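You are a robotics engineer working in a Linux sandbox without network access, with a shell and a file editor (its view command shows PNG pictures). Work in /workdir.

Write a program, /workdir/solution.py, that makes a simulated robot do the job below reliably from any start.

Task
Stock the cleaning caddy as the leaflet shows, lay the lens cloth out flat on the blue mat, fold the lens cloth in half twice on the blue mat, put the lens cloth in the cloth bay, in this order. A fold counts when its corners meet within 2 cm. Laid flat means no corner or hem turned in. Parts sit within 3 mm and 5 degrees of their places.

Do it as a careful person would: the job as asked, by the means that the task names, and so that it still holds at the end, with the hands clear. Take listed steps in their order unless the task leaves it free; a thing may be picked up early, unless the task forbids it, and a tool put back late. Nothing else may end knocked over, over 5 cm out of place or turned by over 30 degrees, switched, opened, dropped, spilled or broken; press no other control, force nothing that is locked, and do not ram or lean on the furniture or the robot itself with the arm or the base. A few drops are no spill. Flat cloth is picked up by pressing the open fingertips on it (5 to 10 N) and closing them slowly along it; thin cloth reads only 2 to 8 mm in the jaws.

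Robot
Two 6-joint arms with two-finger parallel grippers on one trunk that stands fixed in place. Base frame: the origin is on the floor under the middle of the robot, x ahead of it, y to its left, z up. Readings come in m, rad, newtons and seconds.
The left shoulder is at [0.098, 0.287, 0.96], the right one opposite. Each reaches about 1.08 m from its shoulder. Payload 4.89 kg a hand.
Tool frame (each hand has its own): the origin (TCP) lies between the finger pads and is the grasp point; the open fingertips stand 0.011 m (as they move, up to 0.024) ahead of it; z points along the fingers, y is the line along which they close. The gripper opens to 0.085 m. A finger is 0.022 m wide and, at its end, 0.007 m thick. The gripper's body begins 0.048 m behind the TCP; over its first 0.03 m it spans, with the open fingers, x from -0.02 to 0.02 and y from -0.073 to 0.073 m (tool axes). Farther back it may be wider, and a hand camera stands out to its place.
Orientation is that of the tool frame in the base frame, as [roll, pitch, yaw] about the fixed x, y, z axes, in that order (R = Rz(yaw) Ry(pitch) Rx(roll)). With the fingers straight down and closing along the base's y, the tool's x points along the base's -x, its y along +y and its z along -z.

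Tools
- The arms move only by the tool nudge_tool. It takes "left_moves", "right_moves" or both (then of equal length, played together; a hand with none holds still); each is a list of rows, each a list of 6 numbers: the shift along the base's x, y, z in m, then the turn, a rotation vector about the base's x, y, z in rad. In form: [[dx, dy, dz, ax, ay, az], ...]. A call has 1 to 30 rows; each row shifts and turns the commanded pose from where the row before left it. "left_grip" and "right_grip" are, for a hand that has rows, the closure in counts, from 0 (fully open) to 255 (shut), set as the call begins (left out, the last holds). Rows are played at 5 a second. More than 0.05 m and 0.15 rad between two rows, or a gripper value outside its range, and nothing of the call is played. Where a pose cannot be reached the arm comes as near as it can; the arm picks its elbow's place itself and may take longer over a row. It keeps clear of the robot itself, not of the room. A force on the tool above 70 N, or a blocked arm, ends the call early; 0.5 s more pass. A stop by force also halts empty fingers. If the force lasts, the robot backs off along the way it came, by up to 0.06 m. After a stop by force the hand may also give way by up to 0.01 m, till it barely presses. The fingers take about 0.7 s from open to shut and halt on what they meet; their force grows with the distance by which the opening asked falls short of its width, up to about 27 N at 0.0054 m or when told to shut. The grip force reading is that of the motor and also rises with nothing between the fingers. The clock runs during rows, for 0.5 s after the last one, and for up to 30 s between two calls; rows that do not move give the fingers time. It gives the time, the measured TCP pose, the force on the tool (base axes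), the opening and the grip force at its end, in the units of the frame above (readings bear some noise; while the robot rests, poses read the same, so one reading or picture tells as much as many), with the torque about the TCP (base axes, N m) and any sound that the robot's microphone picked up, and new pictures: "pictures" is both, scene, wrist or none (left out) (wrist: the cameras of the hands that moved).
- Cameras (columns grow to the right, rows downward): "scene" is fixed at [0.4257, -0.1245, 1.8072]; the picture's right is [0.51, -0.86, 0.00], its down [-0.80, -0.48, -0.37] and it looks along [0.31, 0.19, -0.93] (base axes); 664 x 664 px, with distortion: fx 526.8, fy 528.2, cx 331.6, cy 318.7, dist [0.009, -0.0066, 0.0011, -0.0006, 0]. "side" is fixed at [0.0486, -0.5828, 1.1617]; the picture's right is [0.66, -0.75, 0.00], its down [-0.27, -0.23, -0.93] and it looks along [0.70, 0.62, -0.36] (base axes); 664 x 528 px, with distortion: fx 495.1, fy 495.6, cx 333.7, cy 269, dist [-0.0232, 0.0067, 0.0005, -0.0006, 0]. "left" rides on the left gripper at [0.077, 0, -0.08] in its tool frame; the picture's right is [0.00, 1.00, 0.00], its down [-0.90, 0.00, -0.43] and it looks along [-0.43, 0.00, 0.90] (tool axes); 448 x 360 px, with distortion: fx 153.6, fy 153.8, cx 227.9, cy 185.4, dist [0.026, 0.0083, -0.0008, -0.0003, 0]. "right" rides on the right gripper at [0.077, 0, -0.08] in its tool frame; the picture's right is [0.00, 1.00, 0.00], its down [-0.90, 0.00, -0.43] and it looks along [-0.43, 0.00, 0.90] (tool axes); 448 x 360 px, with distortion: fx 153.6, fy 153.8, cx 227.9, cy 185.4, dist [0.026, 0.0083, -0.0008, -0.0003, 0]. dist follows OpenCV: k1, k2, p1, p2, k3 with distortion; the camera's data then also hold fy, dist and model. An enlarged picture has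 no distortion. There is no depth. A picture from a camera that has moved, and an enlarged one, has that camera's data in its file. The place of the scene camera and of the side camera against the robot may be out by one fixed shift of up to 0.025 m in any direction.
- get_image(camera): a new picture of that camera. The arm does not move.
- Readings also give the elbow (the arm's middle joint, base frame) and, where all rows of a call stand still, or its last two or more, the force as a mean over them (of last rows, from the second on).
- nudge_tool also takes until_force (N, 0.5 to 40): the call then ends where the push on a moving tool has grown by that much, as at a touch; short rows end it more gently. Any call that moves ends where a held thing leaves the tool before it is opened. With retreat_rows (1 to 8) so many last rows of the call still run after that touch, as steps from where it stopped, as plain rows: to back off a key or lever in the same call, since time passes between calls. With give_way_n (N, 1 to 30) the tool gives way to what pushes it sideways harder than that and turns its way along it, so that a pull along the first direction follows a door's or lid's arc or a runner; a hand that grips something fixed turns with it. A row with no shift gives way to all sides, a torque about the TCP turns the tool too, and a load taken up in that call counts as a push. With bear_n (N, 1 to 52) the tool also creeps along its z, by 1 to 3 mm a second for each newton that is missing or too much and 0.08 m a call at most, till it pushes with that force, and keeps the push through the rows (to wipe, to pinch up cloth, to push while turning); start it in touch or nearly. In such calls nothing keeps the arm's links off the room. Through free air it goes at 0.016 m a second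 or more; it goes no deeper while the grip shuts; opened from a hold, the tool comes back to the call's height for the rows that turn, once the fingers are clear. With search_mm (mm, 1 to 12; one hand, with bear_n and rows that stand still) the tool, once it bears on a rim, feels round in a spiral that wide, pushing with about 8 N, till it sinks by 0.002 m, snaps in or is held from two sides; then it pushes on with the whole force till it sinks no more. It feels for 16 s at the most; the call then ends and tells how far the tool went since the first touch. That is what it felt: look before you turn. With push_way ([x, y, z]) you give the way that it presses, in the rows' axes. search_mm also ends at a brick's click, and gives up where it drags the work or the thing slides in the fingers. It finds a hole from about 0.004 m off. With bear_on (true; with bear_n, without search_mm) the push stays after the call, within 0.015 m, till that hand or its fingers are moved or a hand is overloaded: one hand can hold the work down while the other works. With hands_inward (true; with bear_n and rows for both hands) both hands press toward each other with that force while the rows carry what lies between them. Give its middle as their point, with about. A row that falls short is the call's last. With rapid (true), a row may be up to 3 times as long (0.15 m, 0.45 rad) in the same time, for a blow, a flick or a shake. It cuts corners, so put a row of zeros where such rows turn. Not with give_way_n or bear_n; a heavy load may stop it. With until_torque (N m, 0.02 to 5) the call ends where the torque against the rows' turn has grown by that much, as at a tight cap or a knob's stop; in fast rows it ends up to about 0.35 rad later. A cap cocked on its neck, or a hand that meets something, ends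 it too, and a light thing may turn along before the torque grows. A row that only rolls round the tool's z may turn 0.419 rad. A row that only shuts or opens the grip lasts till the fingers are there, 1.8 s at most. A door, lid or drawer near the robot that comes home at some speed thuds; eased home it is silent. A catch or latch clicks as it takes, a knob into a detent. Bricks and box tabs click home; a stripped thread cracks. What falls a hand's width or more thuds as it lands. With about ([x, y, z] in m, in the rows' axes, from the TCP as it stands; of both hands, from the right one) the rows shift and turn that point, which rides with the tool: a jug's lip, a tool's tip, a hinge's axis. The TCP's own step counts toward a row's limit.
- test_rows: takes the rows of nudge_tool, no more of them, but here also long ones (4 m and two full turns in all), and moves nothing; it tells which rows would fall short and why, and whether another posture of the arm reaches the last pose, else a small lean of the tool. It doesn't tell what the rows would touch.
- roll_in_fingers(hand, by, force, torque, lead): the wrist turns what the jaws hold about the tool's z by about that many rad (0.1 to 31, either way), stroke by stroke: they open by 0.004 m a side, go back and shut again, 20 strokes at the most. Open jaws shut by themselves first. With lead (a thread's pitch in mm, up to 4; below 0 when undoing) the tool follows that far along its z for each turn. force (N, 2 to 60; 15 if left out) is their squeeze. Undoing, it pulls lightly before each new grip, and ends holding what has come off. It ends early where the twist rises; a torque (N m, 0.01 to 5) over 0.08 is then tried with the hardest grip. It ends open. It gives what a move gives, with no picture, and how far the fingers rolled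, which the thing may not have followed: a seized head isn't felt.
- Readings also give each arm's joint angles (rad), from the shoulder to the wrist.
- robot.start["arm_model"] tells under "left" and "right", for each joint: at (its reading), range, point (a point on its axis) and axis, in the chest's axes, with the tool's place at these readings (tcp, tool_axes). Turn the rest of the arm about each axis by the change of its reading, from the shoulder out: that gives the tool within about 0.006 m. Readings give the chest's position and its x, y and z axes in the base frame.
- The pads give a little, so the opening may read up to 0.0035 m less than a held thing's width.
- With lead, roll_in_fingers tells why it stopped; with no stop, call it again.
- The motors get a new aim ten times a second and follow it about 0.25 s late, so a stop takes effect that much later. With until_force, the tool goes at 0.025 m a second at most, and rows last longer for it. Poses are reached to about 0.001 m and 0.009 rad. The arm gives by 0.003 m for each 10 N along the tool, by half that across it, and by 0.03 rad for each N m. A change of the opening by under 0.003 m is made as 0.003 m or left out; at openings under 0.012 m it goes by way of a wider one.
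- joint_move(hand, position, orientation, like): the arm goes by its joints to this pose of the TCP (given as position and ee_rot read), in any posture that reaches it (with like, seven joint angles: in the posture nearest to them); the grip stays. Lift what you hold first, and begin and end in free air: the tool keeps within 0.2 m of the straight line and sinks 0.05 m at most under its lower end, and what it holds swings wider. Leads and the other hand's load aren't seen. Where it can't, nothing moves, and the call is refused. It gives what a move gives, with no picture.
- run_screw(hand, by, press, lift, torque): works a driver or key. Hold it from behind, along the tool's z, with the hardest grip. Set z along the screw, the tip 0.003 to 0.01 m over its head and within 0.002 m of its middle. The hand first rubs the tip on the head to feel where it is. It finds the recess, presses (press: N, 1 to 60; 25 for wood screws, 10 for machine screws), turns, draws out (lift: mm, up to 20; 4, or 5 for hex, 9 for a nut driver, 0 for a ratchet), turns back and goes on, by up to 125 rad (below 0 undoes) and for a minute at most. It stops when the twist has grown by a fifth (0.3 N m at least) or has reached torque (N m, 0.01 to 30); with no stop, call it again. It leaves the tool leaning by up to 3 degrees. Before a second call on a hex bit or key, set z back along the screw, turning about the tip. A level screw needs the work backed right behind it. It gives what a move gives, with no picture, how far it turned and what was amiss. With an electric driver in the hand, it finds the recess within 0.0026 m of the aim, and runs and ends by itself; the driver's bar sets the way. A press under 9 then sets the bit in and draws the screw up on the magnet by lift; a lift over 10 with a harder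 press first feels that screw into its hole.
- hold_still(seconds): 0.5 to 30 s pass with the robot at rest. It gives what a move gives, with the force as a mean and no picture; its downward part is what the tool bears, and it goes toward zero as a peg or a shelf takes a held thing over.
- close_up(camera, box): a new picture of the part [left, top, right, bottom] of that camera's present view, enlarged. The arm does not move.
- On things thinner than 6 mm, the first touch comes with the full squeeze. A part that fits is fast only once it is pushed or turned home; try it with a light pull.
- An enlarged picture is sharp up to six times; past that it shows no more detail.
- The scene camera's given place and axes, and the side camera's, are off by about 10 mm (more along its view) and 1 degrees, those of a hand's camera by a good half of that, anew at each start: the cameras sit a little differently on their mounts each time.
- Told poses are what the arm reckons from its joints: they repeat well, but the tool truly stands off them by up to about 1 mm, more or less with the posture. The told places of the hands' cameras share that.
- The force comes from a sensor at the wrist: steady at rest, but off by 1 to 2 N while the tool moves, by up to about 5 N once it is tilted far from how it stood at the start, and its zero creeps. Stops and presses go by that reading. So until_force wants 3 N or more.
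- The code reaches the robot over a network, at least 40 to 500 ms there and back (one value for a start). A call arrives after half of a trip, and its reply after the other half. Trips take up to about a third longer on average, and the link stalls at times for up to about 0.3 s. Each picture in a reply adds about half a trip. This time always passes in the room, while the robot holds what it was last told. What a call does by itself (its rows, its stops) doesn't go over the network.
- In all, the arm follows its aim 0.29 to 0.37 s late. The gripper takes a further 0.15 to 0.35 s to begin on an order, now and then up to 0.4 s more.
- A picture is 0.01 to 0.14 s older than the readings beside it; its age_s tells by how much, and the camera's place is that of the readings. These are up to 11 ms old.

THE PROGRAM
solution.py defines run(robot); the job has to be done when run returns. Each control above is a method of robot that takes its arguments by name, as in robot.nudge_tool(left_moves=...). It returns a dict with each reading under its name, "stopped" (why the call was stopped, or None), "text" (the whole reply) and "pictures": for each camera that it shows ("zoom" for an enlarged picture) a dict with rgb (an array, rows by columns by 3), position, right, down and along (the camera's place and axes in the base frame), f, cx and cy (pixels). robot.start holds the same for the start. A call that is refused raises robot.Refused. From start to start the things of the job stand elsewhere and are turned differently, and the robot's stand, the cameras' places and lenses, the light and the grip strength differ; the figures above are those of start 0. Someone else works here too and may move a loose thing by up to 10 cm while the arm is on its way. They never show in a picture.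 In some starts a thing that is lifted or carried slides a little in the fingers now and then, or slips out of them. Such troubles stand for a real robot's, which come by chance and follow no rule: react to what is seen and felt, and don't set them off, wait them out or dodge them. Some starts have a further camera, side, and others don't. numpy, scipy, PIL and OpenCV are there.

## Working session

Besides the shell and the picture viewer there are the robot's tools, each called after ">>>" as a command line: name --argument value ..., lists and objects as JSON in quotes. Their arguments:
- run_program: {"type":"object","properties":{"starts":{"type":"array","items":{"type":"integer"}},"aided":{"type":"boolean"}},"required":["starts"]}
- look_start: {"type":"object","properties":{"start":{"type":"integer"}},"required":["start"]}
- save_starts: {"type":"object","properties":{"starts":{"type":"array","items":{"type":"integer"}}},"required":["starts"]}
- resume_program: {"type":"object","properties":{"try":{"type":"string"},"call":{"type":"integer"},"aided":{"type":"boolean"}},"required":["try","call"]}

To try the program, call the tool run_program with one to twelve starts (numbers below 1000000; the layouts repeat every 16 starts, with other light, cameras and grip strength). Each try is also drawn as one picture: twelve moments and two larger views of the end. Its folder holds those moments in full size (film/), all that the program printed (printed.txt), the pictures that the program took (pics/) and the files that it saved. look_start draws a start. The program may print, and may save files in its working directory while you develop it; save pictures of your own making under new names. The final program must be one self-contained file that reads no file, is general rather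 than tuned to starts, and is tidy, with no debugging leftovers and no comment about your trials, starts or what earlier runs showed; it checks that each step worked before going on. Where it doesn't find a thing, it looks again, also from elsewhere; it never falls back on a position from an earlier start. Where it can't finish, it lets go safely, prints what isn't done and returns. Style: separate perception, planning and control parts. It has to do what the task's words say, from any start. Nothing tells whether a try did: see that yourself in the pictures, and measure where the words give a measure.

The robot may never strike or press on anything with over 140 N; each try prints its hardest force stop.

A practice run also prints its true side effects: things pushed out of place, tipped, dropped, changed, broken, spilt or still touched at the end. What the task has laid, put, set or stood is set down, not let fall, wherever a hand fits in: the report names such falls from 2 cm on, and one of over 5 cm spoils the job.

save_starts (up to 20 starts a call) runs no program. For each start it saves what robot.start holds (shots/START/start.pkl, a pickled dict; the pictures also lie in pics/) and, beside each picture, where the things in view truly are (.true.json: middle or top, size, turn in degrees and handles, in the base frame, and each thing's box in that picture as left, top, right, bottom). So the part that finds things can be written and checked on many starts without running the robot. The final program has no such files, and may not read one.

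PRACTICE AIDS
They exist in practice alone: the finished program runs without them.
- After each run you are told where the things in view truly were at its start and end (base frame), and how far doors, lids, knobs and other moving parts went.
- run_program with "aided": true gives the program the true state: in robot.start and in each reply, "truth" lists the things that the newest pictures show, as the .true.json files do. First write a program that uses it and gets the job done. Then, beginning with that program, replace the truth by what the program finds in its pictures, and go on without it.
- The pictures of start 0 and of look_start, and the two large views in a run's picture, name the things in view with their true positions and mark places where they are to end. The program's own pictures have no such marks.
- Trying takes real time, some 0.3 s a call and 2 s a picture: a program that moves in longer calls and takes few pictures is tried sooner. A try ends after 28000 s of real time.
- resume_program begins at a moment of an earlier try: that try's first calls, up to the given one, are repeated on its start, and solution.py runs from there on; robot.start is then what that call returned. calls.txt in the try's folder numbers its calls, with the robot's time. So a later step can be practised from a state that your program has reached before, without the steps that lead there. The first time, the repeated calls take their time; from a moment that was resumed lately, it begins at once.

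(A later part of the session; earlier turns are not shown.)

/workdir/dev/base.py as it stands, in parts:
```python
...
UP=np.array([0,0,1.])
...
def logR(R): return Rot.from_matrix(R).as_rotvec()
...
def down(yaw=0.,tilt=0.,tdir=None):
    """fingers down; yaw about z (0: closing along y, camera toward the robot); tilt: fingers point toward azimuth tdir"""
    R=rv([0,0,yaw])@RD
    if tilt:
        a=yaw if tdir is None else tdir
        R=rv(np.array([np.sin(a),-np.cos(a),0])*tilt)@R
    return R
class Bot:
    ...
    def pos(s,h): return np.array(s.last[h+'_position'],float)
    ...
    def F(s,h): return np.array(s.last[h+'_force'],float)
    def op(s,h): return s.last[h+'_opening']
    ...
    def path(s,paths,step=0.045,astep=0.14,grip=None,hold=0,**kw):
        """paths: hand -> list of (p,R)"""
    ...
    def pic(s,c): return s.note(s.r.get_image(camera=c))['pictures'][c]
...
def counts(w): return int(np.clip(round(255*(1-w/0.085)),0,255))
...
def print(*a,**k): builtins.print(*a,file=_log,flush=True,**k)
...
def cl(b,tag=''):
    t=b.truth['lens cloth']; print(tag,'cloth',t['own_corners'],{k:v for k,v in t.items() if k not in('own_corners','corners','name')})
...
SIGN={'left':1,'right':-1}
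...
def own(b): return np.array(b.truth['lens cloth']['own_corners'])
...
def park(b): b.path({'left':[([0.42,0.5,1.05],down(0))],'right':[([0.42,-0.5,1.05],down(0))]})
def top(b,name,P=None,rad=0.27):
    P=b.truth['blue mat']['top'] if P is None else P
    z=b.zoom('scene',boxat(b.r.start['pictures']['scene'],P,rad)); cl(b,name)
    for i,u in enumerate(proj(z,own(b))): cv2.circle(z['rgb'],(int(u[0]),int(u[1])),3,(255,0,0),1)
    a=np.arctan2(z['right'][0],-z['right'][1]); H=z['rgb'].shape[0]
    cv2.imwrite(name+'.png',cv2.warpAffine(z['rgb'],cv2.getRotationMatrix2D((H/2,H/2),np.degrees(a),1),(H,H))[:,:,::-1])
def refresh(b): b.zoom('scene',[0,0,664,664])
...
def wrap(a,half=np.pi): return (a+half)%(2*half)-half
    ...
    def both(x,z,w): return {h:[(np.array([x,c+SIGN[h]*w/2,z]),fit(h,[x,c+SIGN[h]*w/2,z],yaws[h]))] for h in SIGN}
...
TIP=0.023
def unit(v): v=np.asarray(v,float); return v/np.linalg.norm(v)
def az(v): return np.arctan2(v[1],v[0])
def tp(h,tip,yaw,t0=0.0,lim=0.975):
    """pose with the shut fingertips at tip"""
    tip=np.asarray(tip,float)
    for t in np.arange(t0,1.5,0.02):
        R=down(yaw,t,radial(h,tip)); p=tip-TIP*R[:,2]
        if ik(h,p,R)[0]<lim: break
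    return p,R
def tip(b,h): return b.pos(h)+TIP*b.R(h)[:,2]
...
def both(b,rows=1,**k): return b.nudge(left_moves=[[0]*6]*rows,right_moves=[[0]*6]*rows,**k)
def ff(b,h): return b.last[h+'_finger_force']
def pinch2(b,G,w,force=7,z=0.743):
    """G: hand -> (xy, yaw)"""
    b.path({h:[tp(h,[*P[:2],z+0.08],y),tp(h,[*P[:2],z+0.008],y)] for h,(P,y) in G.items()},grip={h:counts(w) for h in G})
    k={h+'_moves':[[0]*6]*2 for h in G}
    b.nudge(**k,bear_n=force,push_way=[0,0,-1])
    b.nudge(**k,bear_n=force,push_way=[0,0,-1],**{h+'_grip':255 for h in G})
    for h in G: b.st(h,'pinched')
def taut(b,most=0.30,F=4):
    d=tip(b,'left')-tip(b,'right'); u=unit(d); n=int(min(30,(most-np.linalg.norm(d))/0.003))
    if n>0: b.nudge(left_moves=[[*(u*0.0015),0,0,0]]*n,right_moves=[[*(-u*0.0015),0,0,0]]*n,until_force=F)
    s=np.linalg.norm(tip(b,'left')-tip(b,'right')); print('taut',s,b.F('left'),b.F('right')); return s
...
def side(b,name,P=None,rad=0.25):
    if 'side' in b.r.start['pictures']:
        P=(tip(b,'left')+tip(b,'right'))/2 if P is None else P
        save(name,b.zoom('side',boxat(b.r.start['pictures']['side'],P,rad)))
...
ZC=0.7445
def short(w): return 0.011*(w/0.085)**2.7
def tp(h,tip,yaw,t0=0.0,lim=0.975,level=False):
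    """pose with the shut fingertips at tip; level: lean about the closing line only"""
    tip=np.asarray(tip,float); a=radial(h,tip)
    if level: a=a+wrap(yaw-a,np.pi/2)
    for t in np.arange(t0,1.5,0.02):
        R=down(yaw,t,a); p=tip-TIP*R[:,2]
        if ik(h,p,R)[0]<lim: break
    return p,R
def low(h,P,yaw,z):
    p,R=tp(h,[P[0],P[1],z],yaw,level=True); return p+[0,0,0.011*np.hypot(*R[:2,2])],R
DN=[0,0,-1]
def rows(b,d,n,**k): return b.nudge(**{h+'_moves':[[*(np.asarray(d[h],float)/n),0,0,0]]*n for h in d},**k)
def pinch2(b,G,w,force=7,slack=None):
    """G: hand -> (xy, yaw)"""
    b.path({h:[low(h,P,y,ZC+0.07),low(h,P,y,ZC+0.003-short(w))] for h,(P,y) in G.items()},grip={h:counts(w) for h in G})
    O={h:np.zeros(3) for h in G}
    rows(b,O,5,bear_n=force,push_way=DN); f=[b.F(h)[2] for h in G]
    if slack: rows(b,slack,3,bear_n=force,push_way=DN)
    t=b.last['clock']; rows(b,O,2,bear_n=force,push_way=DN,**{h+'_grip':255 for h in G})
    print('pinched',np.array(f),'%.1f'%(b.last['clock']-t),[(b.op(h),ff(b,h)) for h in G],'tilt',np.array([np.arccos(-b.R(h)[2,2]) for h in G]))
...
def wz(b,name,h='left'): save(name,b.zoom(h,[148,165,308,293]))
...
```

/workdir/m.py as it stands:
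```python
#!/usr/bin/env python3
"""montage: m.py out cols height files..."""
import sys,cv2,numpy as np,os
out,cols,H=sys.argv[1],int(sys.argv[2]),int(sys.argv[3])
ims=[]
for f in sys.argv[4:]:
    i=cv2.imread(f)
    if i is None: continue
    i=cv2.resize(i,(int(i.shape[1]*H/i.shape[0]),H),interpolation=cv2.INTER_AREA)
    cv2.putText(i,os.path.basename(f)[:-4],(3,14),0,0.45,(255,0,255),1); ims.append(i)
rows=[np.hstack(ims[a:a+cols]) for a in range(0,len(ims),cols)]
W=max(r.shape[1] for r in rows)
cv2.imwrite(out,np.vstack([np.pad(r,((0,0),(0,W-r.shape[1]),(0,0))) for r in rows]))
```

```bash
cd /workdir; S="14 30 46 62 78 94"; for s in $S; do echo == $s; grep -v '^stopped: stopped in row' runs/015_start$s/log.txt | tail -n +3 | sed -e 's/cloth .*lies_open/open/' -e 's/tilt.*//' -e 's/taut \(.....\).*/taut \1/' | cut -c1-110 | tr '\n' ';'; echo; done; python3 m.py v/a.png 6 290 $(for n in top1 top2 top3 top4; do for s in $S; do echo runs/015_start$s/$n.png; done; done);  python3 m.py v/b.png 6 220 $(for s in $S; do for n in a b c d e f; do echo runs/015_start$s/3$n.png; done; done)
```

```text
== 14
taut 0.215;top1 open': 0.83};pinched [7.6 7.2] 5.9 [(0.0026, 43.7), (0.0026, 18.8)] ;taut 0.271;top2 open': 0.94};sides [0.2737 0.2963 0.2925 0.29  ];pinched [8.5 6.8] 1.9 [(0.0026, 43.5), (0.0026, 44.0)] ;taut 0.282;top3 open': 0.95};sides [0.2671 0.2948 0.2962 0.2981];pinched [5.8 7.4] 6.5 [(0.0029, 5.6), (0.0026, 43.9)] ;taut 0.281;top4 open': 0.89};sides [0.2573 0.3011 0.2621 0.2854];
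== 30
taut 0.215;top1 open': 0.83};pinched [7.2 7.6] 6.0 [(0.0025, 30.0), (0.0045, 3.4)] ;taut 0.285;top2 open': 0.88};sides [0.2511 0.298  0.2564 0.2871];pinched [7.9 6.9] 6.0 [(0.004, 3.4), (0.0025, 29.5)] ;taut 0.279;top3 open': 0.89};sides [0.2506 0.299  0.2437 0.3   ];pinched [7.8 7.1] 6.0 [(0.0027, 4.3), (0.0032, 4.1)] ;taut 0.283;top4 open': 0.89};sides [0.2403 0.2991 0.2742 0.2945];
== 46
taut 0.214;top1 open': 0.82};pinched [8.8 6.9] 6.2 [(0.0029, 10.5), (0.004, 4.6)] ;taut 0.249;top2 open': 0.78};sides [0.2515 0.2061 0.2637 0.2845];pinched [6.8 6.5] 2.2 [(0.0014, 36.5), (0.0022, 37.1)] ;taut 0.185;top3 open': 0.83};sides [0.2958 0.207  0.2721 0.2341];pinched [6.9 7.4] 6.3 [(0.0032, 4.4), (0.0022, 36.9)] ;taut 0.223;top4 open': 0.8};sides [0.255  0.2976 0.2553 0.2312];
== 62
taut 0.215;top1 open': 0.7};pinched [7.3 7.4] 5.9 [(0.0029, 5.8), (0.0024, 12.6)] ;taut 0.245;top2 open': 0.78};sides [0.2674 0.2006 0.2564 0.2491];pinched [7.9 6.5] 1.7 [(0.002, 42.6), (0.002, 43.1)] ;taut 0.180;top3 open': 0.68};sides [0.2894 0.1929 0.2753 0.1919];pinched [7.2 5.5] 5.8 [(0.0033, 4.8), (0.0059, 9.8)] ;taut 0.175;top4 open': 0.77};sides [0.2567 0.2966 0.2915 0.19  ];
== 78
taut 0.211;top1 open': 0.82};pinched [8.1 7.7] 5.9 [(0.0065, 2.4), (0.0043, 5.2)] ;taut 0.289;top2 open': 0.95};sides [0.2863 0.2973 0.2781 0.2936];pinched [6.9 8.5] 5.9 [(0.0029, 8.9), (0.0036, 5.6)] ;taut 0.281;top3 open': 1.0};sides [0.2787 0.2876 0.2941 0.3014];pinched [6.5 7.5] 5.9 [(0.0, 11.4), (0.0029, 5.0)] ;retry [(0.0, 10.8), (0.0029, 4.5)];pinched [7.  6.3] 5.2 [(0.0025, 21.9), (0.0029, 22.6)] ;taut 0.272;top4 open': 0.89};sides [0.262  0.3011 0.2373 0.2926];
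== 94
taut 0.214;top1 open': 0.78};pinched [7.9 7.4] 5.8 [(0.0023, 36.5), (0.0027, 5.1)] ;taut 0.255;top2 open': 0.74};sides [0.2532 0.2016 0.241  0.2621];pinched [7.7 6.4] 5.8 [(0.0031, 4.9), (0.002, 36.8)] ;taut 0.180;top3 open': 0.61};sides [0.2544 0.1936 0.2627 0.1431];pinched [7.5 7.4] 5.9 [(0.0031, 5.2), (0.0023, 14.5)] ;taut 0.128;top4 open': 0.72};sides [0.2466 0.286  0.2198 0.174 ];
```

View /workdir/v/a.png

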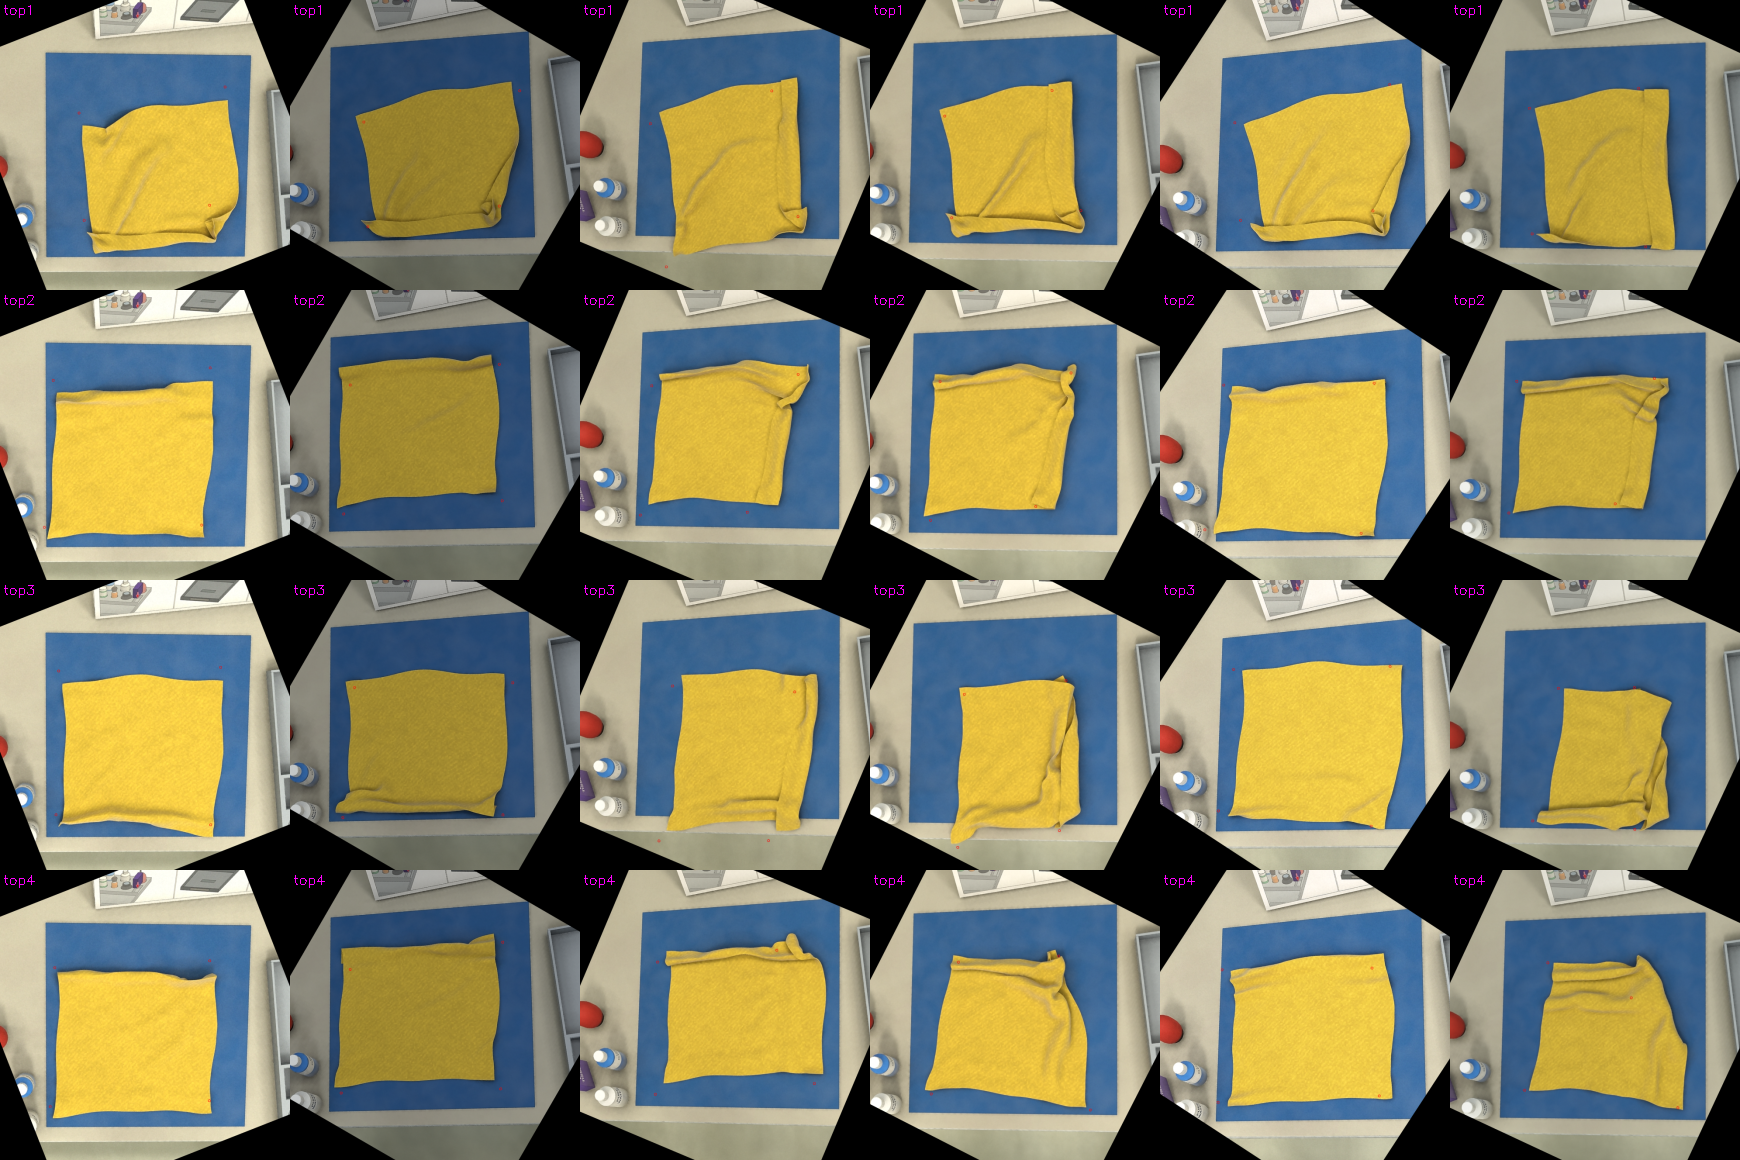

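View /workdir/v/b.png

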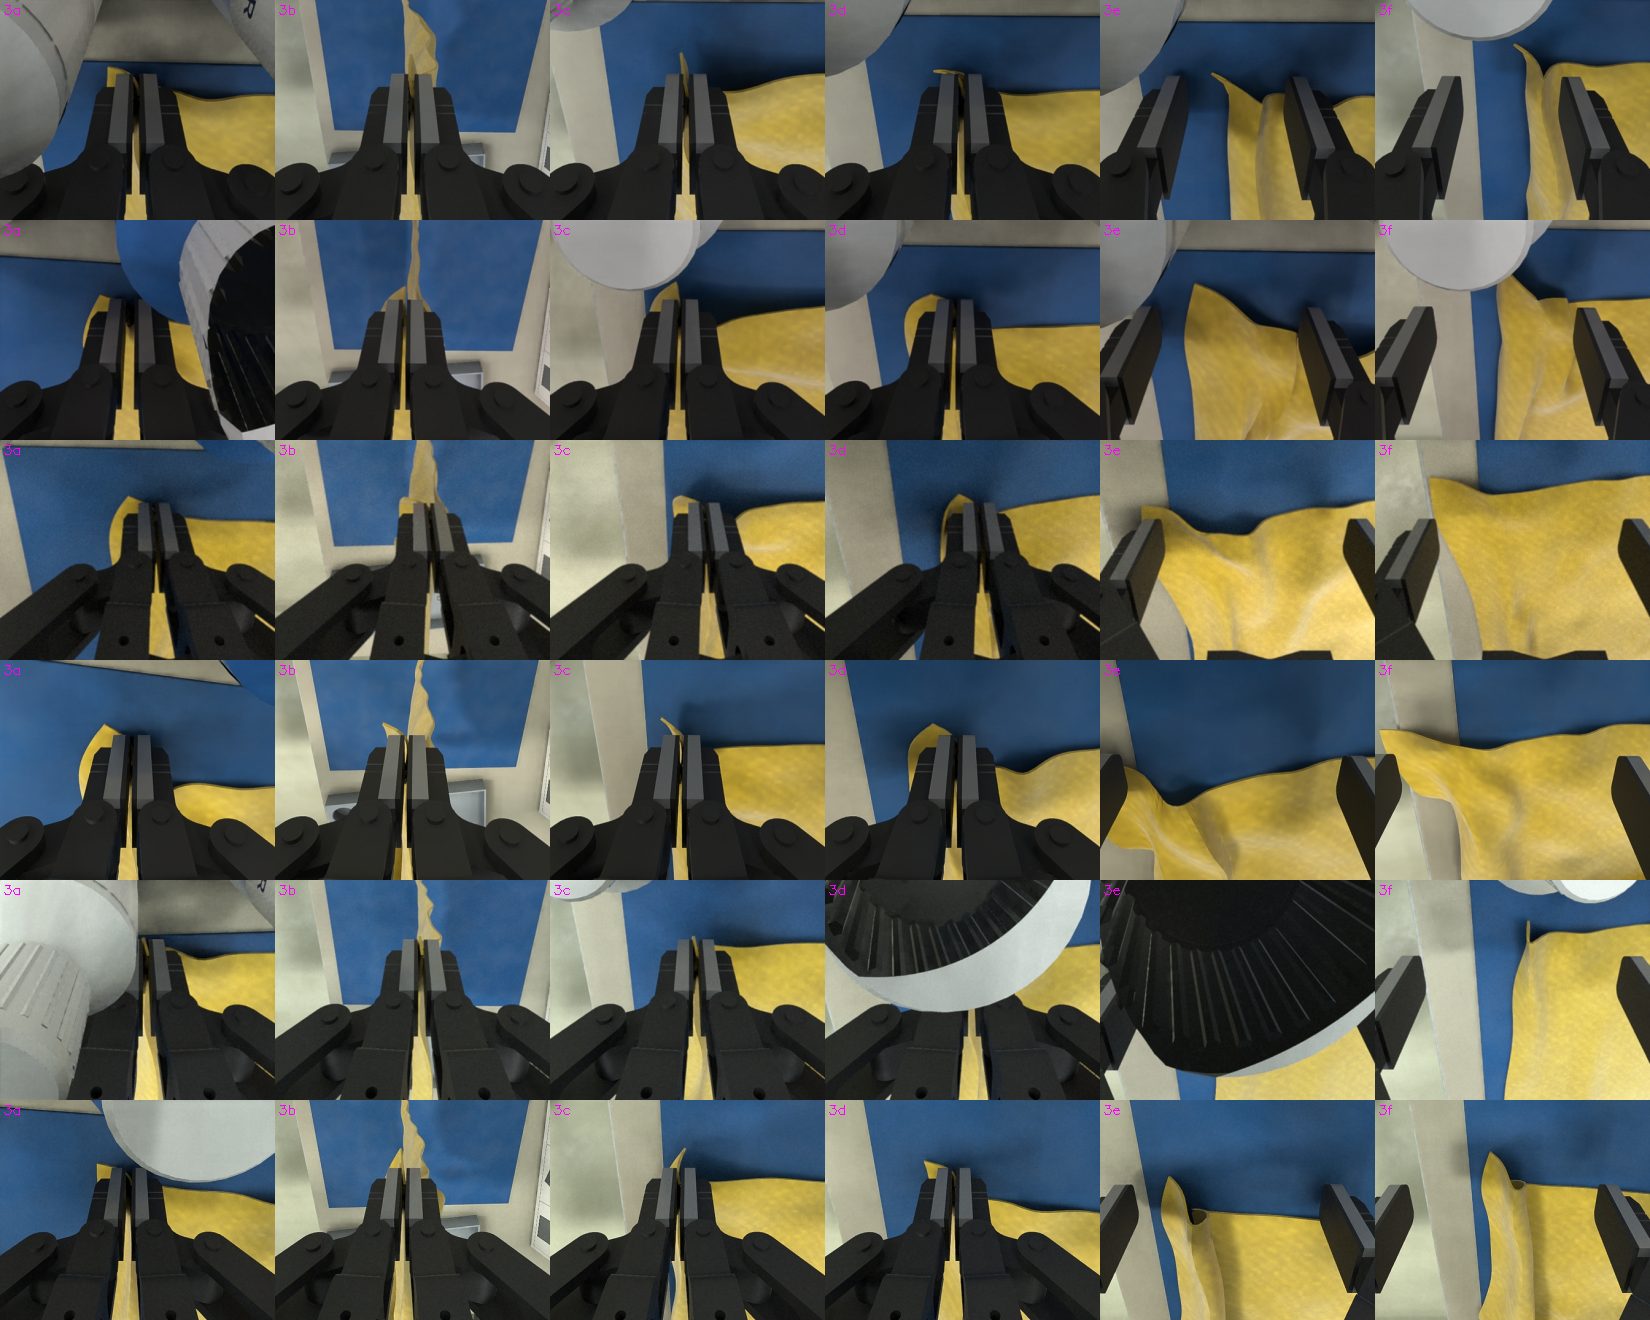

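```bash
cd /workdir && grep -n close_up runs/015_start78/calls.txt | tr '\n' ' '; python3 -c "
import pickle
d=pickle.load(open('shots/14/start.pkl','rb'))
print([j['range'] for j in d['arm_model']['left']['joints']] if 'joints' in d['arm_model']['left'] else d['arm_model']['left'])"
cat >> dev/base.py <<'EOF'
def lean(h,T,yaw,tilt,d):
    """shut tips at T, hand leaning toward d"""
    R=down(yaw,tilt,az(-np.asarray(d))); return np.asarray(T)-TIP*R[:,2],R
def line(b,yaws,sep,a,pts,**k):
    """hands on a line of azimuth a (right -> left) through the middles pts"""
    u=np.array([np.cos(a),np.sin(a),0])
    return b.path({h:[tp(h,np.array(p)+SIGN[h]*u*sep/2,yaws[h]) for p in pts] for h in SIGN},**k)
def turnto(b,yaws,sep,a1,mid):
    a0=az(tip(b,'left')-tip(b,'right')); m0=(tip(b,'left')+tip(b,'right'))/2; da=wrap(a1-a0); n=max(1,int(abs(da)/0.13)+1); P={h:[] for h in SIGN}
    for k in np.arange(1,n+1)/n:
        u=np.array([np.cos(a0+k*da),np.sin(a0+k*da),0])
        for h in SIGN: P[h].append(tp(h,m0+(np.array(mid)-m0)*k+SIGN[h]*u*sep/2,yaws[h]+k*da))
    b.path(P,step=0.03); return {h:yaws[h]+da for h in SIGN}
def fold(b,PL,PR,yaws,a,end,d,L,tag,w=0.04,tilt=0.3,zr=0.008):
    """pinch at PL, PR; lay along d with the crease's middle at end"""
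    pinch2(b,{'left':(PL,yaws['left']),'right':(PR,yaws['right'])},w); wz(b,tag+'a')
    m=(tip(b,'left')+tip(b,'right'))/2; sep=np.linalg.norm(tip(b,'left')-tip(b,'right'))-0.003; a0=az(tip(b,'left')-tip(b,'right'))
    H=0.742+L+0.015; line(b,yaws,sep,a0,[[m[0],m[1],H]],step=0.02); print('lifted',[(b.op(h),ff(b,h)) for h in SIGN]); sep=taut(b,sep+0.03)-0.005
    d=np.array(d,float); E=np.array([end[0],end[1],0.742]); S=E-d*(L+0.03)
    yaws=turnto(b,yaws,sep,a,[S[0],S[1],H]); side(b,tag+'s',S+[0,0,0.08],0.15); refresh(b); cl(b,'hang')
    line(b,yaws,sep,a,[S+d*0.03+UP*(L-0.035),E-d*0.035+UP*0.03],step=0.02)
    u=np.array([np.cos(a),np.sin(a),0])
    b.path({h:[lean(h,E+SIGN[h]*u*sep/2+UP*(zr+0.007*tilt),yaws[h],tilt,d)] for h in SIGN},step=0.012,astep=0.08); wz(b,tag+'d')
    both(b,2,left_grip=counts(0.03),right_grip=counts(0.03)); wz(b,tag+'e')
    b.path({h:[(b.pos(h)+d*0.02+UP*0.02,None),(b.pos(h)+d*0.02+UP*0.1,None)] for h in SIGN},step=0.02)
EOF
cat > dev/e14.py <<'EOF'
def run(robot):
    b=Bot(robot); S=b.pic('scene'); robot.start['pictures']={'scene':S,'side':b.pic('side')}; M=np.array(b.truth['blue mat']['top']); cl(b)
    C=own(b); Lh=C[np.argsort(-C[:,1])[:2]].mean(0); Rh=C[np.argsort(C[:,1])[:2]].mean(0); u=unit((Lh-Rh)*[1,1,0]); t=az(u)-np.pi/2
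    fold(b,Lh-u*0.012,Rh+u*0.012,{'left':-np.pi/2+t,'right':np.pi/2+t},np.pi/2,[M[0]-0.09,M[1]],[-1,0,0],0.13,'f1')
    park(b); top(b,'top1')
    C=own(b); F=C.mean(0); N=np.array([M[0]-0.11,F[1],0.742]); N[0]=F[0]-0.146
    fold(b,N+[0.014,0,0],F-[0.014,0,0],{'left':0,'right':np.pi},np.pi/2,[M[0]-0.09,M[1]],[-1,0,0],0.13,'f2')
    park(b); top(b,'top2')
EOF
cat dev/base.py dev/e14.py > solution.py
```

```text
13:13 28.6 s close_up 19:19 43.4 s close_up 23:23 56.6 s close_up 27:27 64.2 s close_up 29:29 70.8 s close_up 33:33 75.1 s close_up 35:35 78.0 s close_up 38:38 80.8 s close_up 41:41 86.0 s close_up 45:45 98.2 s close_up 49:49 104.2 s close_up 51:51 109.7 s close_up 55:55 115.0 s close_up 57:57 117.8 s close_up 60:60 120.4 s close_up 63:63 124.8 s close_up 67:67 136.9 s close_up 74:74 150.0 s close_up 78:78 156.5 s close_up 80:80 162.0 s close_up 84:84 166.4 s close_up 86:86 169.6 s close_up 89:89 171.7 s close_up 92:92 177.0 s close_up {'at': [0.0637, 0.17645, 0.0, 1.69611, 1.87256, 1.57027, 0.06336], 'range': [[-2.96706, 2.96706], [-1.65806, 1.95477], [0.0, 0.0], [0.03491, 2.86234], [-1.15192, 4.76475], [-2.96706, 2.96706], [-3.05433, 3.05433]], 'point': [[0.06, 0.42, 0.0], [0.0512, 0.2823, 0.0], [0.0512, 0.2823, 0.0], [0.134, 0.4083, 0.4184], [0.5075, 0.3844, 0.3019], [0.4994, 0.2577, 0.3019], [0.5992, 0.2513, 0.2019]], 'axis': [[0.0, 0.0, -1.0], [0.0636, 0.998, 0.0], [0.0, 0.0, 0.0], [0.0636, 0.998, 0.0], [-0.0636, -0.998, 0.0], [0.998, -0.0636, 0.0], [0.0, 0.0005, 1.0]], 'slides': [False, False, False, False, False, False, False], 'tcp': [0.5992, 0.2512, 0.0599], 'tool_axes': [[-1.0, 0.0003, 0.0], [0.0003, 1.0, -0.0005], [0.0, -0.0005, -1.0]]}
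```

```bash
cd /workdir && sed -i "s/'right':np.pi},np.pi\/2/'right':np.pi-0.01},np.pi\/2/" dev/e14.py && cat dev/base.py dev/e14.py > solution.py
```

```text
(no output)
```

>>> resume_program --try "015_start78" --call 63 --aided true

```text
start 78: the program ran to its end; ended at 183 s after 36 calls; force stops 0; side effects: none; picture: runs/016_start78/film.png
truly, at the start (base frame, m): cleaning caddy middle [0.79, -0.414, 0.755], turned 96.0 degrees; lens cleaner bottle middle [0.714, 0.153, 0.786], turned -45.0 degrees; rinse bottle middle [0.643, 0.147, 0.786], turned -80.0 degrees; air blower middle [0.799, 0.206, 0.801], turned -88.0 degrees; swab tube middle [0.646, 0.393, 0.782], turned -19.0 degrees; lens brush middle [0.775, 0.454, 0.787], turned 88.0 degrees; loupe middle [0.757, 0.372, 0.767], turned 134.0 degrees; lens tissue pack middle [0.684, 0.22, 0.776], turned -158.0 degrees; lens cloth middle [0.906, 0.259, 0.747], its own corners [[0.894, 0.351, 0.756], [0.889, 0.133, 0.741], [0.914, 0.297, 0.744], [0.916, 0.204, 0.757]], 35% lying open; blue mat top [0.818, -0.075, 0.742], turned -90.0 degrees; cloth bay top [0.855, -0.406, 0.744], turned 96.0 degrees
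truly, at the end (base frame, m): cleaning caddy middle [0.79, -0.414, 0.755], turned 96.0 degrees; lens cleaner bottle middle [0.714, 0.153, 0.786], turned -45.0 degrees; rinse bottle middle [0.643, 0.147, 0.786], turned -80.0 degrees; air blower middle [0.799, 0.206, 0.801], turned -88.0 degrees; swab tube middle [0.646, 0.393, 0.782], turned -19.0 degrees; lens brush middle [0.775, 0.454, 0.787], turned 88.0 degrees; loupe middle [0.757, 0.372, 0.767], turned 134.0 degrees; lens tissue pack middle [0.684, 0.22, 0.776], turned -158.0 degrees; lens cloth middle [0.81, -0.136, 0.752], its own corners [[0.691, -0.077, 0.745], [0.858, -0.248, 0.743], [0.853, -0.271, 0.742], [0.907, 0.014, 0.743]], 49% lying open; blue mat top [0.818, -0.075, 0.742], turned -90.0 degrees; cloth bay top [0.855, -0.406, 0.744], turned 96.0 degrees
```

```bash
cd /workdir; R=$(ls -d runs/016*); cut -c1-230 $R/log.txt; python3 m.py v/a.png 5 340 $R/f1a.png $R/f1s.png $R/f1d.png $R/f1e.png $R/top1.png $R/f2a.png $R/f2s.png $R/f2d.png $R/f2e.png $R/top2.png
```

```text
 cloth [[0.658, 0.09, 0.745], [0.628, -0.196, 0.744], [0.92, -0.231, 0.743], [0.936, 0.07, 0.746]] {'centre': [0.785, -0.074, 0.744], 'top_z': 0.758, 'lies_open': 1.0}
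pinched [7.1 6.2] 5.9 [(0.0011, 1.6), (0.0029, 7.7)] tilt [0.0037 0.0052]
stopped: stopped in row 3 (left hand): the held thing left the tool; the commanded pose is now the measured one
lifted [(0.0004, 0.0), (0.0029, 7.4)]
taut 0.29745327752075923 [ 0.1 -0.8  0.2] [0.4 0.5 0.1]
hang cloth [[0.691, -0.077, 0.745], [0.894, -0.243, 0.757], [0.891, -0.255, 0.755], [0.92, 0.043, 0.745]] {'centre': [0.858, -0.13, 0.791], 'top_z': 0.9, 'lies_open': 0.46}
top1 cloth [[0.691, -0.077, 0.745], [0.858, -0.248, 0.743], [0.853, -0.271, 0.742], [0.907, 0.014, 0.743]] {'centre': [0.81, -0.136, 0.752], 'top_z': 0.786, 'lies_open': 0.49}
pinched [0.3 0.3] 1.7 [(0.0, 15.7), (0.0, 16.0)] tilt [0.0026 0.0106]
lifted [(0.0, 15.8), (0.0, 15.6)]
taut 0.15375297353609368 [-0.2 -1.4  0.5] [-0.3  0.6 -0.2]
hang cloth [[0.691, -0.077, 0.745], [0.858, -0.248, 0.743], [0.853, -0.271, 0.742], [0.907, 0.014, 0.743]] {'centre': [0.81, -0.136, 0.752], 'top_z': 0.786, 'lies_open': 0.49}
top2 cloth [[0.691, -0.077, 0.745], [0.858, -0.248, 0.743], [0.853, -0.271, 0.742], [0.907, 0.014, 0.743]] {'centre': [0.81, -0.136, 0.752], 'top_z': 0.786, 'lies_open': 0.49}
```

View /workdir/v/a.png

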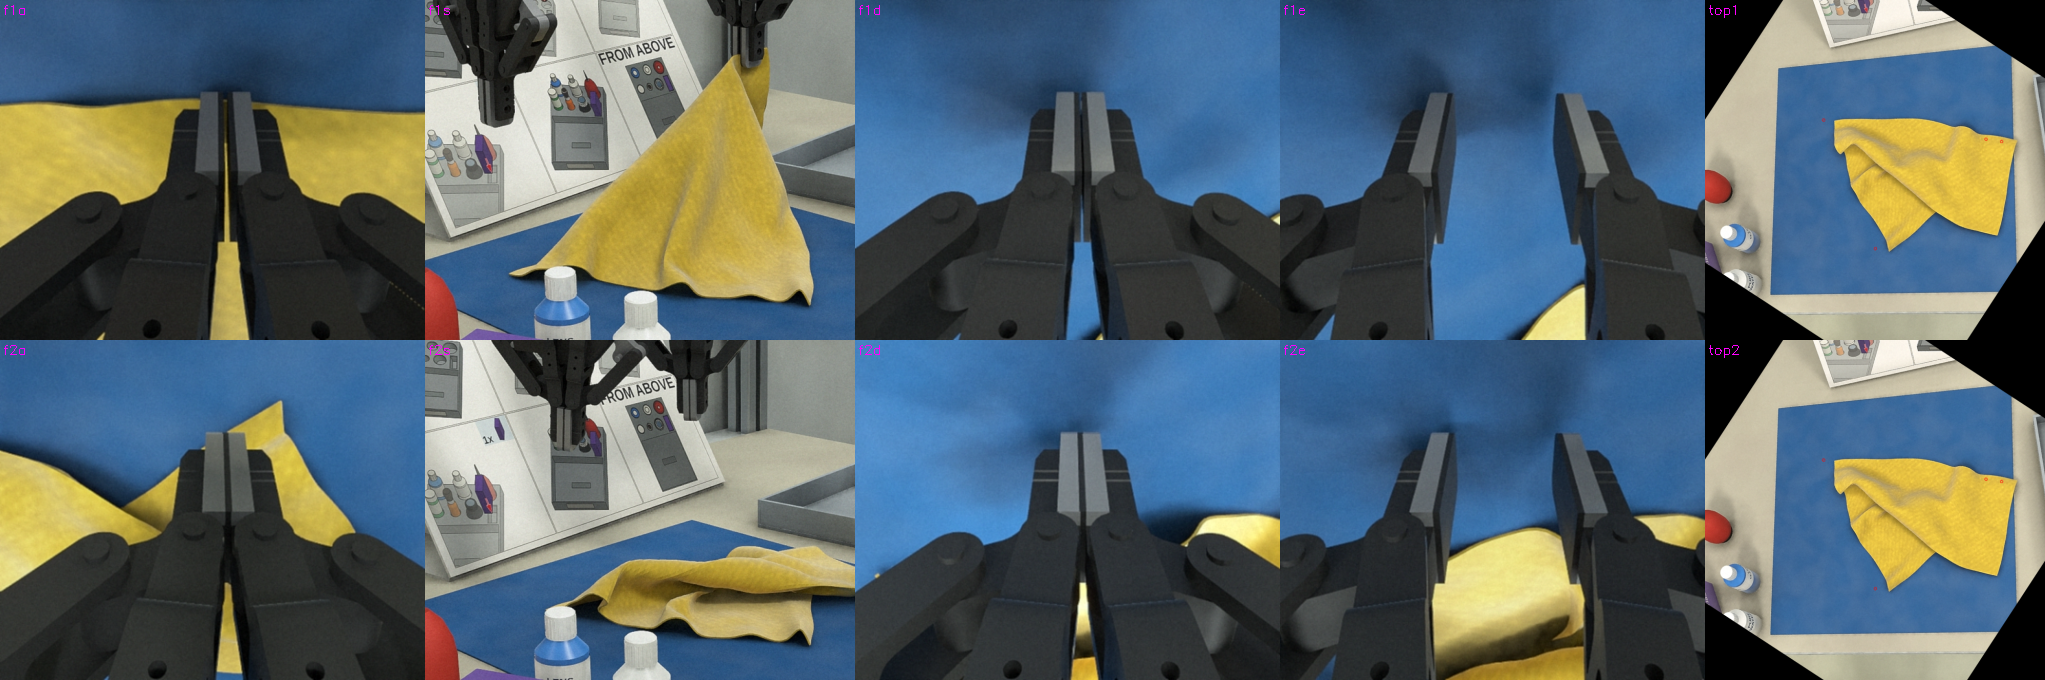

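```bash
cd /workdir && cat >> dev/base.py <<'EOF'
_pinch2=pinch2
def pinch2(b,G,w,force=7,slack=None):
    _pinch2(b,G,w,force,slack)
    for k in range(3):
        bad={h:G[h] for h in G if b.op(h)<0.0016}
        if not bad: return
        w+=0.008; O={h:np.zeros(3) for h in bad}
        b.path({h:[(b.pos(h)+[0,0,0.008],None)] for h in bad}); rows(b,O,2,**{h+'_grip':counts(w) for h in bad})
        b.path({h:[low(h,P,y,ZC+0.003-short(w))] for h,(P,y) in bad.items()})
        rows(b,O,5,bear_n=force+2,push_way=DN); rows(b,O,2,bear_n=force+2,push_way=DN,**{h+'_grip':255 for h in bad})
        print('again',[(h,b.op(h),ff(b,h)) for h in bad])
EOF
sed -i "s/u\*0.012/u*0.016/g; s/0.13,'f1')/0.13,'f1',w=0.05)/; s/0.13,'f2')/0.13,'f2',w=0.05)/" dev/e14.py && cat dev/base.py dev/e14.py > solution.py
```

```text
(no output)
```

>>> resume_program --try "015_start78" --call 63 --aided true

```text
start 78: the program ran to its end; ended at 207 s after 51 calls; force stops 0; side effects: none; picture: runs/017_start78/film.png
truly, at the start (base frame, m): cleaning caddy middle [0.79, -0.414, 0.755], turned 96.0 degrees; lens cleaner bottle middle [0.714, 0.153, 0.786], turned -45.0 degrees; rinse bottle middle [0.643, 0.147, 0.786], turned -80.0 degrees; air blower middle [0.799, 0.206, 0.801], turned -88.0 degrees; swab tube middle [0.646, 0.393, 0.782], turned -19.0 degrees; lens brush middle [0.775, 0.454, 0.787], turned 88.0 degrees; loupe middle [0.757, 0.372, 0.767], turned 134.0 degrees; lens tissue pack middle [0.684, 0.22, 0.776], turned -158.0 degrees; lens cloth middle [0.906, 0.259, 0.747], its own corners [[0.894, 0.351, 0.756], [0.889, 0.133, 0.741], [0.914, 0.297, 0.744], [0.916, 0.204, 0.757]], 35% lying open; blue mat top [0.818, -0.075, 0.742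], turned -90.0 degrees; cloth bay top [0.855, -0.406, 0.744], turned 96.0 degrees
truly, at the end (base frame, m): cleaning caddy middle [0.79, -0.414, 0.755], turned 96.0 degrees; lens cleaner bottle middle [0.714, 0.153, 0.786], turned -45.0 degrees; rinse bottle middle [0.643, 0.147, 0.786], turned -80.0 degrees; air blower middle [0.799, 0.206, 0.801], turned -88.0 degrees; swab tube middle [0.646, 0.393, 0.782], turned -19.0 degrees; lens brush middle [0.775, 0.454, 0.787], turned 88.0 degrees; loupe middle [0.757, 0.372, 0.767], turned 134.0 degrees; lens tissue pack middle [0.684, 0.22, 0.776], turned -158.0 degrees; lens cloth middle [0.788, -0.114, 0.752], its own corners [[0.865, 0.07, 0.757], [0.856, -0.23, 0.744], [0.827, -0.172, 0.744], [0.846, -0.182, 0.751]], 36% lying open; blue mat top [0.818, -0.075, 0.742], turned -90.0 degrees; cloth bay top [0.855, -0.406, 0.744], turned 96.0 degrees
```

```bash
cd /workdir; R=$(ls -d runs/017*); cut -c1-230 $R/log.txt; python3 m.py v/a.png 5 320 $R/f1a.png $R/f1s.png $R/f1d.png $R/f1e.png $R/top1.png $R/f2a.png $R/f2s.png $R/f2d.png $R/f2e.png $R/top2.png
```

```text
 cloth [[0.658, 0.09, 0.745], [0.628, -0.196, 0.744], [0.92, -0.231, 0.743], [0.936, 0.07, 0.746]] {'centre': [0.785, -0.074, 0.744], 'top_z': 0.758, 'lies_open': 1.0}
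pinched [5.8 7.9] 5.8 [(0.0032, 4.2), (0.0025, 9.6)] tilt [0.0036 0.002 ]
lifted [(0.0029, 3.8), (0.0025, 9.2)]
taut 0.2705205564317223 [-0.4 -2.8 -0.4] [0.1 1.7 0.1]
hang cloth [[0.88, 0.07, 0.744], [0.876, -0.229, 0.757], [0.882, -0.224, 0.752], [0.897, 0.071, 0.772]] {'centre': [0.886, -0.083, 0.822], 'top_z': 0.899, 'lies_open': 0.1}
top1 cloth [[0.868, 0.07, 0.756], [0.859, -0.23, 0.743], [0.864, -0.223, 0.743], [0.838, 0.077, 0.748]] {'centre': [0.791, -0.082, 0.745], 'top_z': 0.758, 'lies_open': 0.52}
stopped: stopped in row 23 (left hand): the arm was blocked (arm near the other arm); the commanded pose is now the measured one
pinched [0.8 0.6] 1.9 [(0.0, 18.8), (0.0, 18.9)] tilt [0.0072 0.0091]
again [('left', 0.0, 18.4), ('right', 0.0, 18.1)]
stopped: stopped in row 1 (left hand): the arm was blocked (arm near the other arm); the commanded pose is now the measured one
again [('left', 0.0, 18.6), ('right', 0.0, 17.1)]
stopped: stopped in row 1 (left hand): the arm was blocked (arm near the other arm); the commanded pose is now the measured one
again [('left', 0.0, 18.1), ('right', 0.0076, 18.0)]
lifted [(0.0, 18.2), (0.0068, 15.8)]
taut 0.1535781943338599 [ 0.5 -0.1  0.8] [-0.9  0.3 -0.3]
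hang cloth [[0.868, 0.07, 0.756], [0.857, -0.23, 0.744], [0.935, -0.191, 0.802], [0.906, -0.138, 0.743]] {'centre': [0.857, -0.113, 0.8], 'top_z': 0.914, 'lies_open': 0.27}
top2 cloth [[0.865, 0.07, 0.757], [0.856, -0.23, 0.744], [0.827, -0.172, 0.744], [0.846, -0.182, 0.751]] {'centre': [0.788, -0.114, 0.752], 'top_z': 0.783, 'lies_open': 0.36}
```

View /workdir/v/a.png

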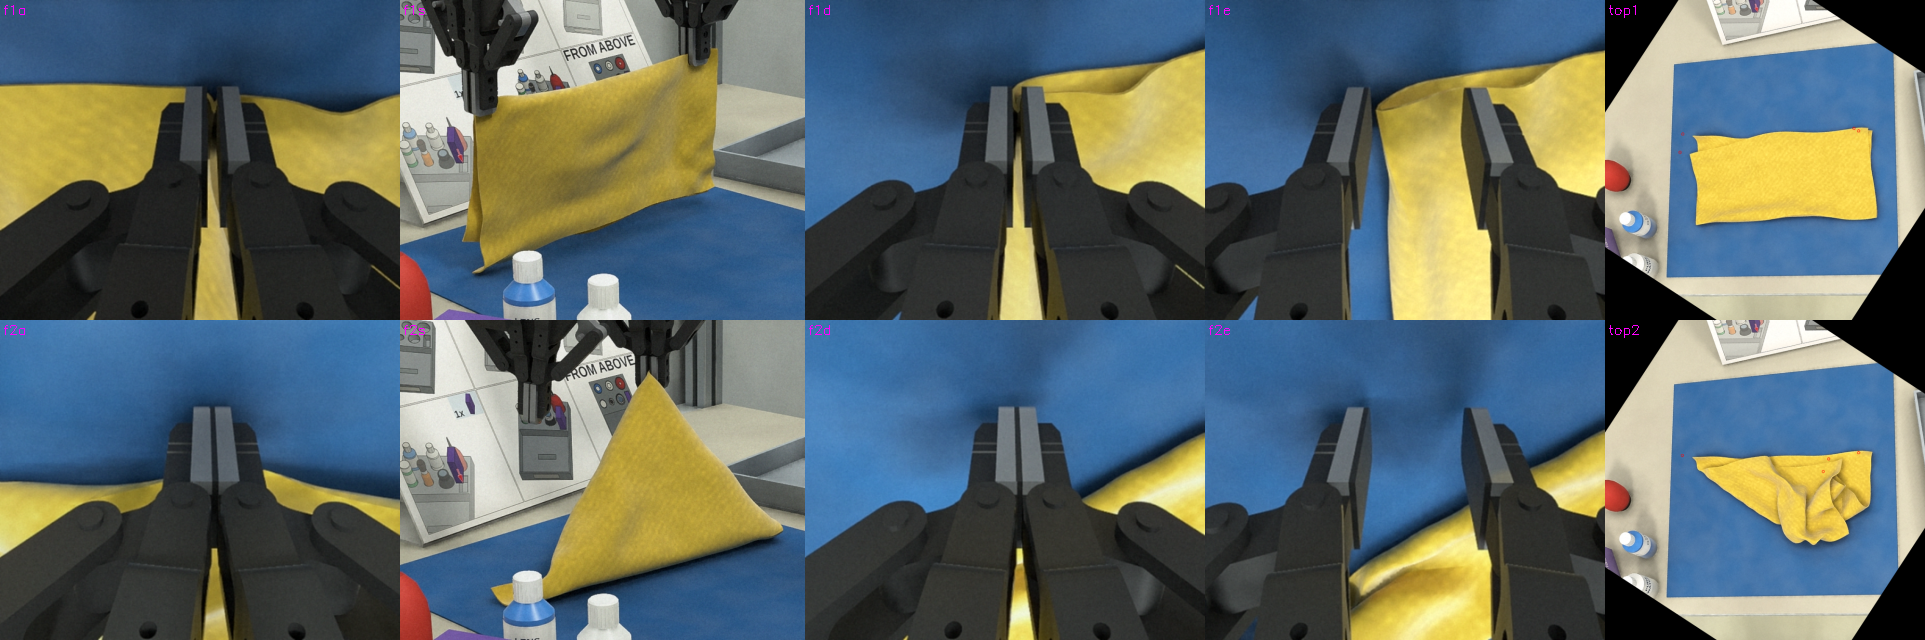

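```bash
cd /workdir && cat > dev/e15.py <<'EOF'
def test(b,poses):
    r=b.r.test_rows(**{h+'_moves':[[*map(float,p+[0,0,0.1]-b.pos(h)),*map(float,logR(R@b.R(h).T))],[0,0,-0.1,0,0,0]] for h,(p,R) in poses.items()})
    return r['text'][:260].replace('\n',' ')
def run(robot):
    b=Bot(robot); park(b)
    for cy in (-0.125,0.025):
      m=np.array([0.82,cy,0.745])
      for sep in (0.10,0.12,0.14):
        for t in (0,0.15,0.3):
            print('LR',cy,sep,t,test(b,{h:lean(h,m+[0,SIGN[h]*sep/2,0],-SIGN[h]*np.pi/2,t,[0,SIGN[h],0]) for h in SIGN}))
      for sep in (0.12,0.2,0.26):
        for t in (0,0.3,0.5):
          for far in SIGN:
            print('NF',cy,sep,t,far,test(b,{h:(tp(h,m+[sep/2,0,0],0,level=True) if h==far else lean(h,m-[sep/2,0,0],0,t,[-1,0,0])) for h in SIGN}))
EOF
cat dev/base.py dev/e15.py > solution.py
```

```text
(no output)
```

>>> run_program --starts '[14]' --aided true

```text
start 14: the program ran to its end; ended at 8 s after 55 calls; force stops 0; side effects: none; picture: runs/018_start14/film.png
truly, at the start (base frame, m): cleaning caddy middle [0.79, -0.414, 0.755], turned 96.0 degrees; lens cleaner bottle middle [0.714, 0.153, 0.786], turned -45.0 degrees; rinse bottle middle [0.643, 0.147, 0.786], turned -80.0 degrees; air blower middle [0.799, 0.206, 0.801], turned -88.0 degrees; swab tube middle [0.646, 0.393, 0.782], turned -19.0 degrees; lens brush middle [0.775, 0.454, 0.787], turned 88.0 degrees; loupe middle [0.757, 0.372, 0.767], turned 134.0 degrees; lens tissue pack middle [0.684, 0.22, 0.776], turned -158.0 degrees; lens cloth middle [0.906, 0.259, 0.747], its own corners [[0.894, 0.351, 0.756], [0.889, 0.133, 0.741], [0.914, 0.297, 0.744], [0.916, 0.204, 0.757]], 35% lying open; blue mat top [0.818,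 -0.075, 0.742], turned -90.0 degrees; cloth bay top [0.855, -0.406, 0.744], turned 96.0 degrees
truly, at the end (base frame, m): cleaning caddy middle [0.79, -0.414, 0.755], turned 96.0 degrees; lens cleaner bottle middle [0.714, 0.153, 0.786], turned -45.0 degrees; rinse bottle middle [0.643, 0.147, 0.786], turned -80.0 degrees; air blower middle [0.799, 0.206, 0.801], turned -88.0 degrees; swab tube middle [0.646, 0.393, 0.782], turned -19.0 degrees; lens brush middle [0.775, 0.454, 0.787], turned 88.0 degrees; loupe middle [0.757, 0.372, 0.767], turned 134.0 degrees; lens tissue pack middle [0.684, 0.22, 0.776], turned -158.0 degrees; lens cloth middle [0.906, 0.259, 0.747], its own corners [[0.894, 0.351, 0.756], [0.889, 0.133, 0.741], [0.914, 0.297, 0.744], [0.916, 0.204, 0.757]], 35% lying open; blue mat top [0.818, -0.075, 0.742], turned -90.0 degrees; cloth bay top [0.855, -0.406, 0.744], turned 96.0 degrees
```

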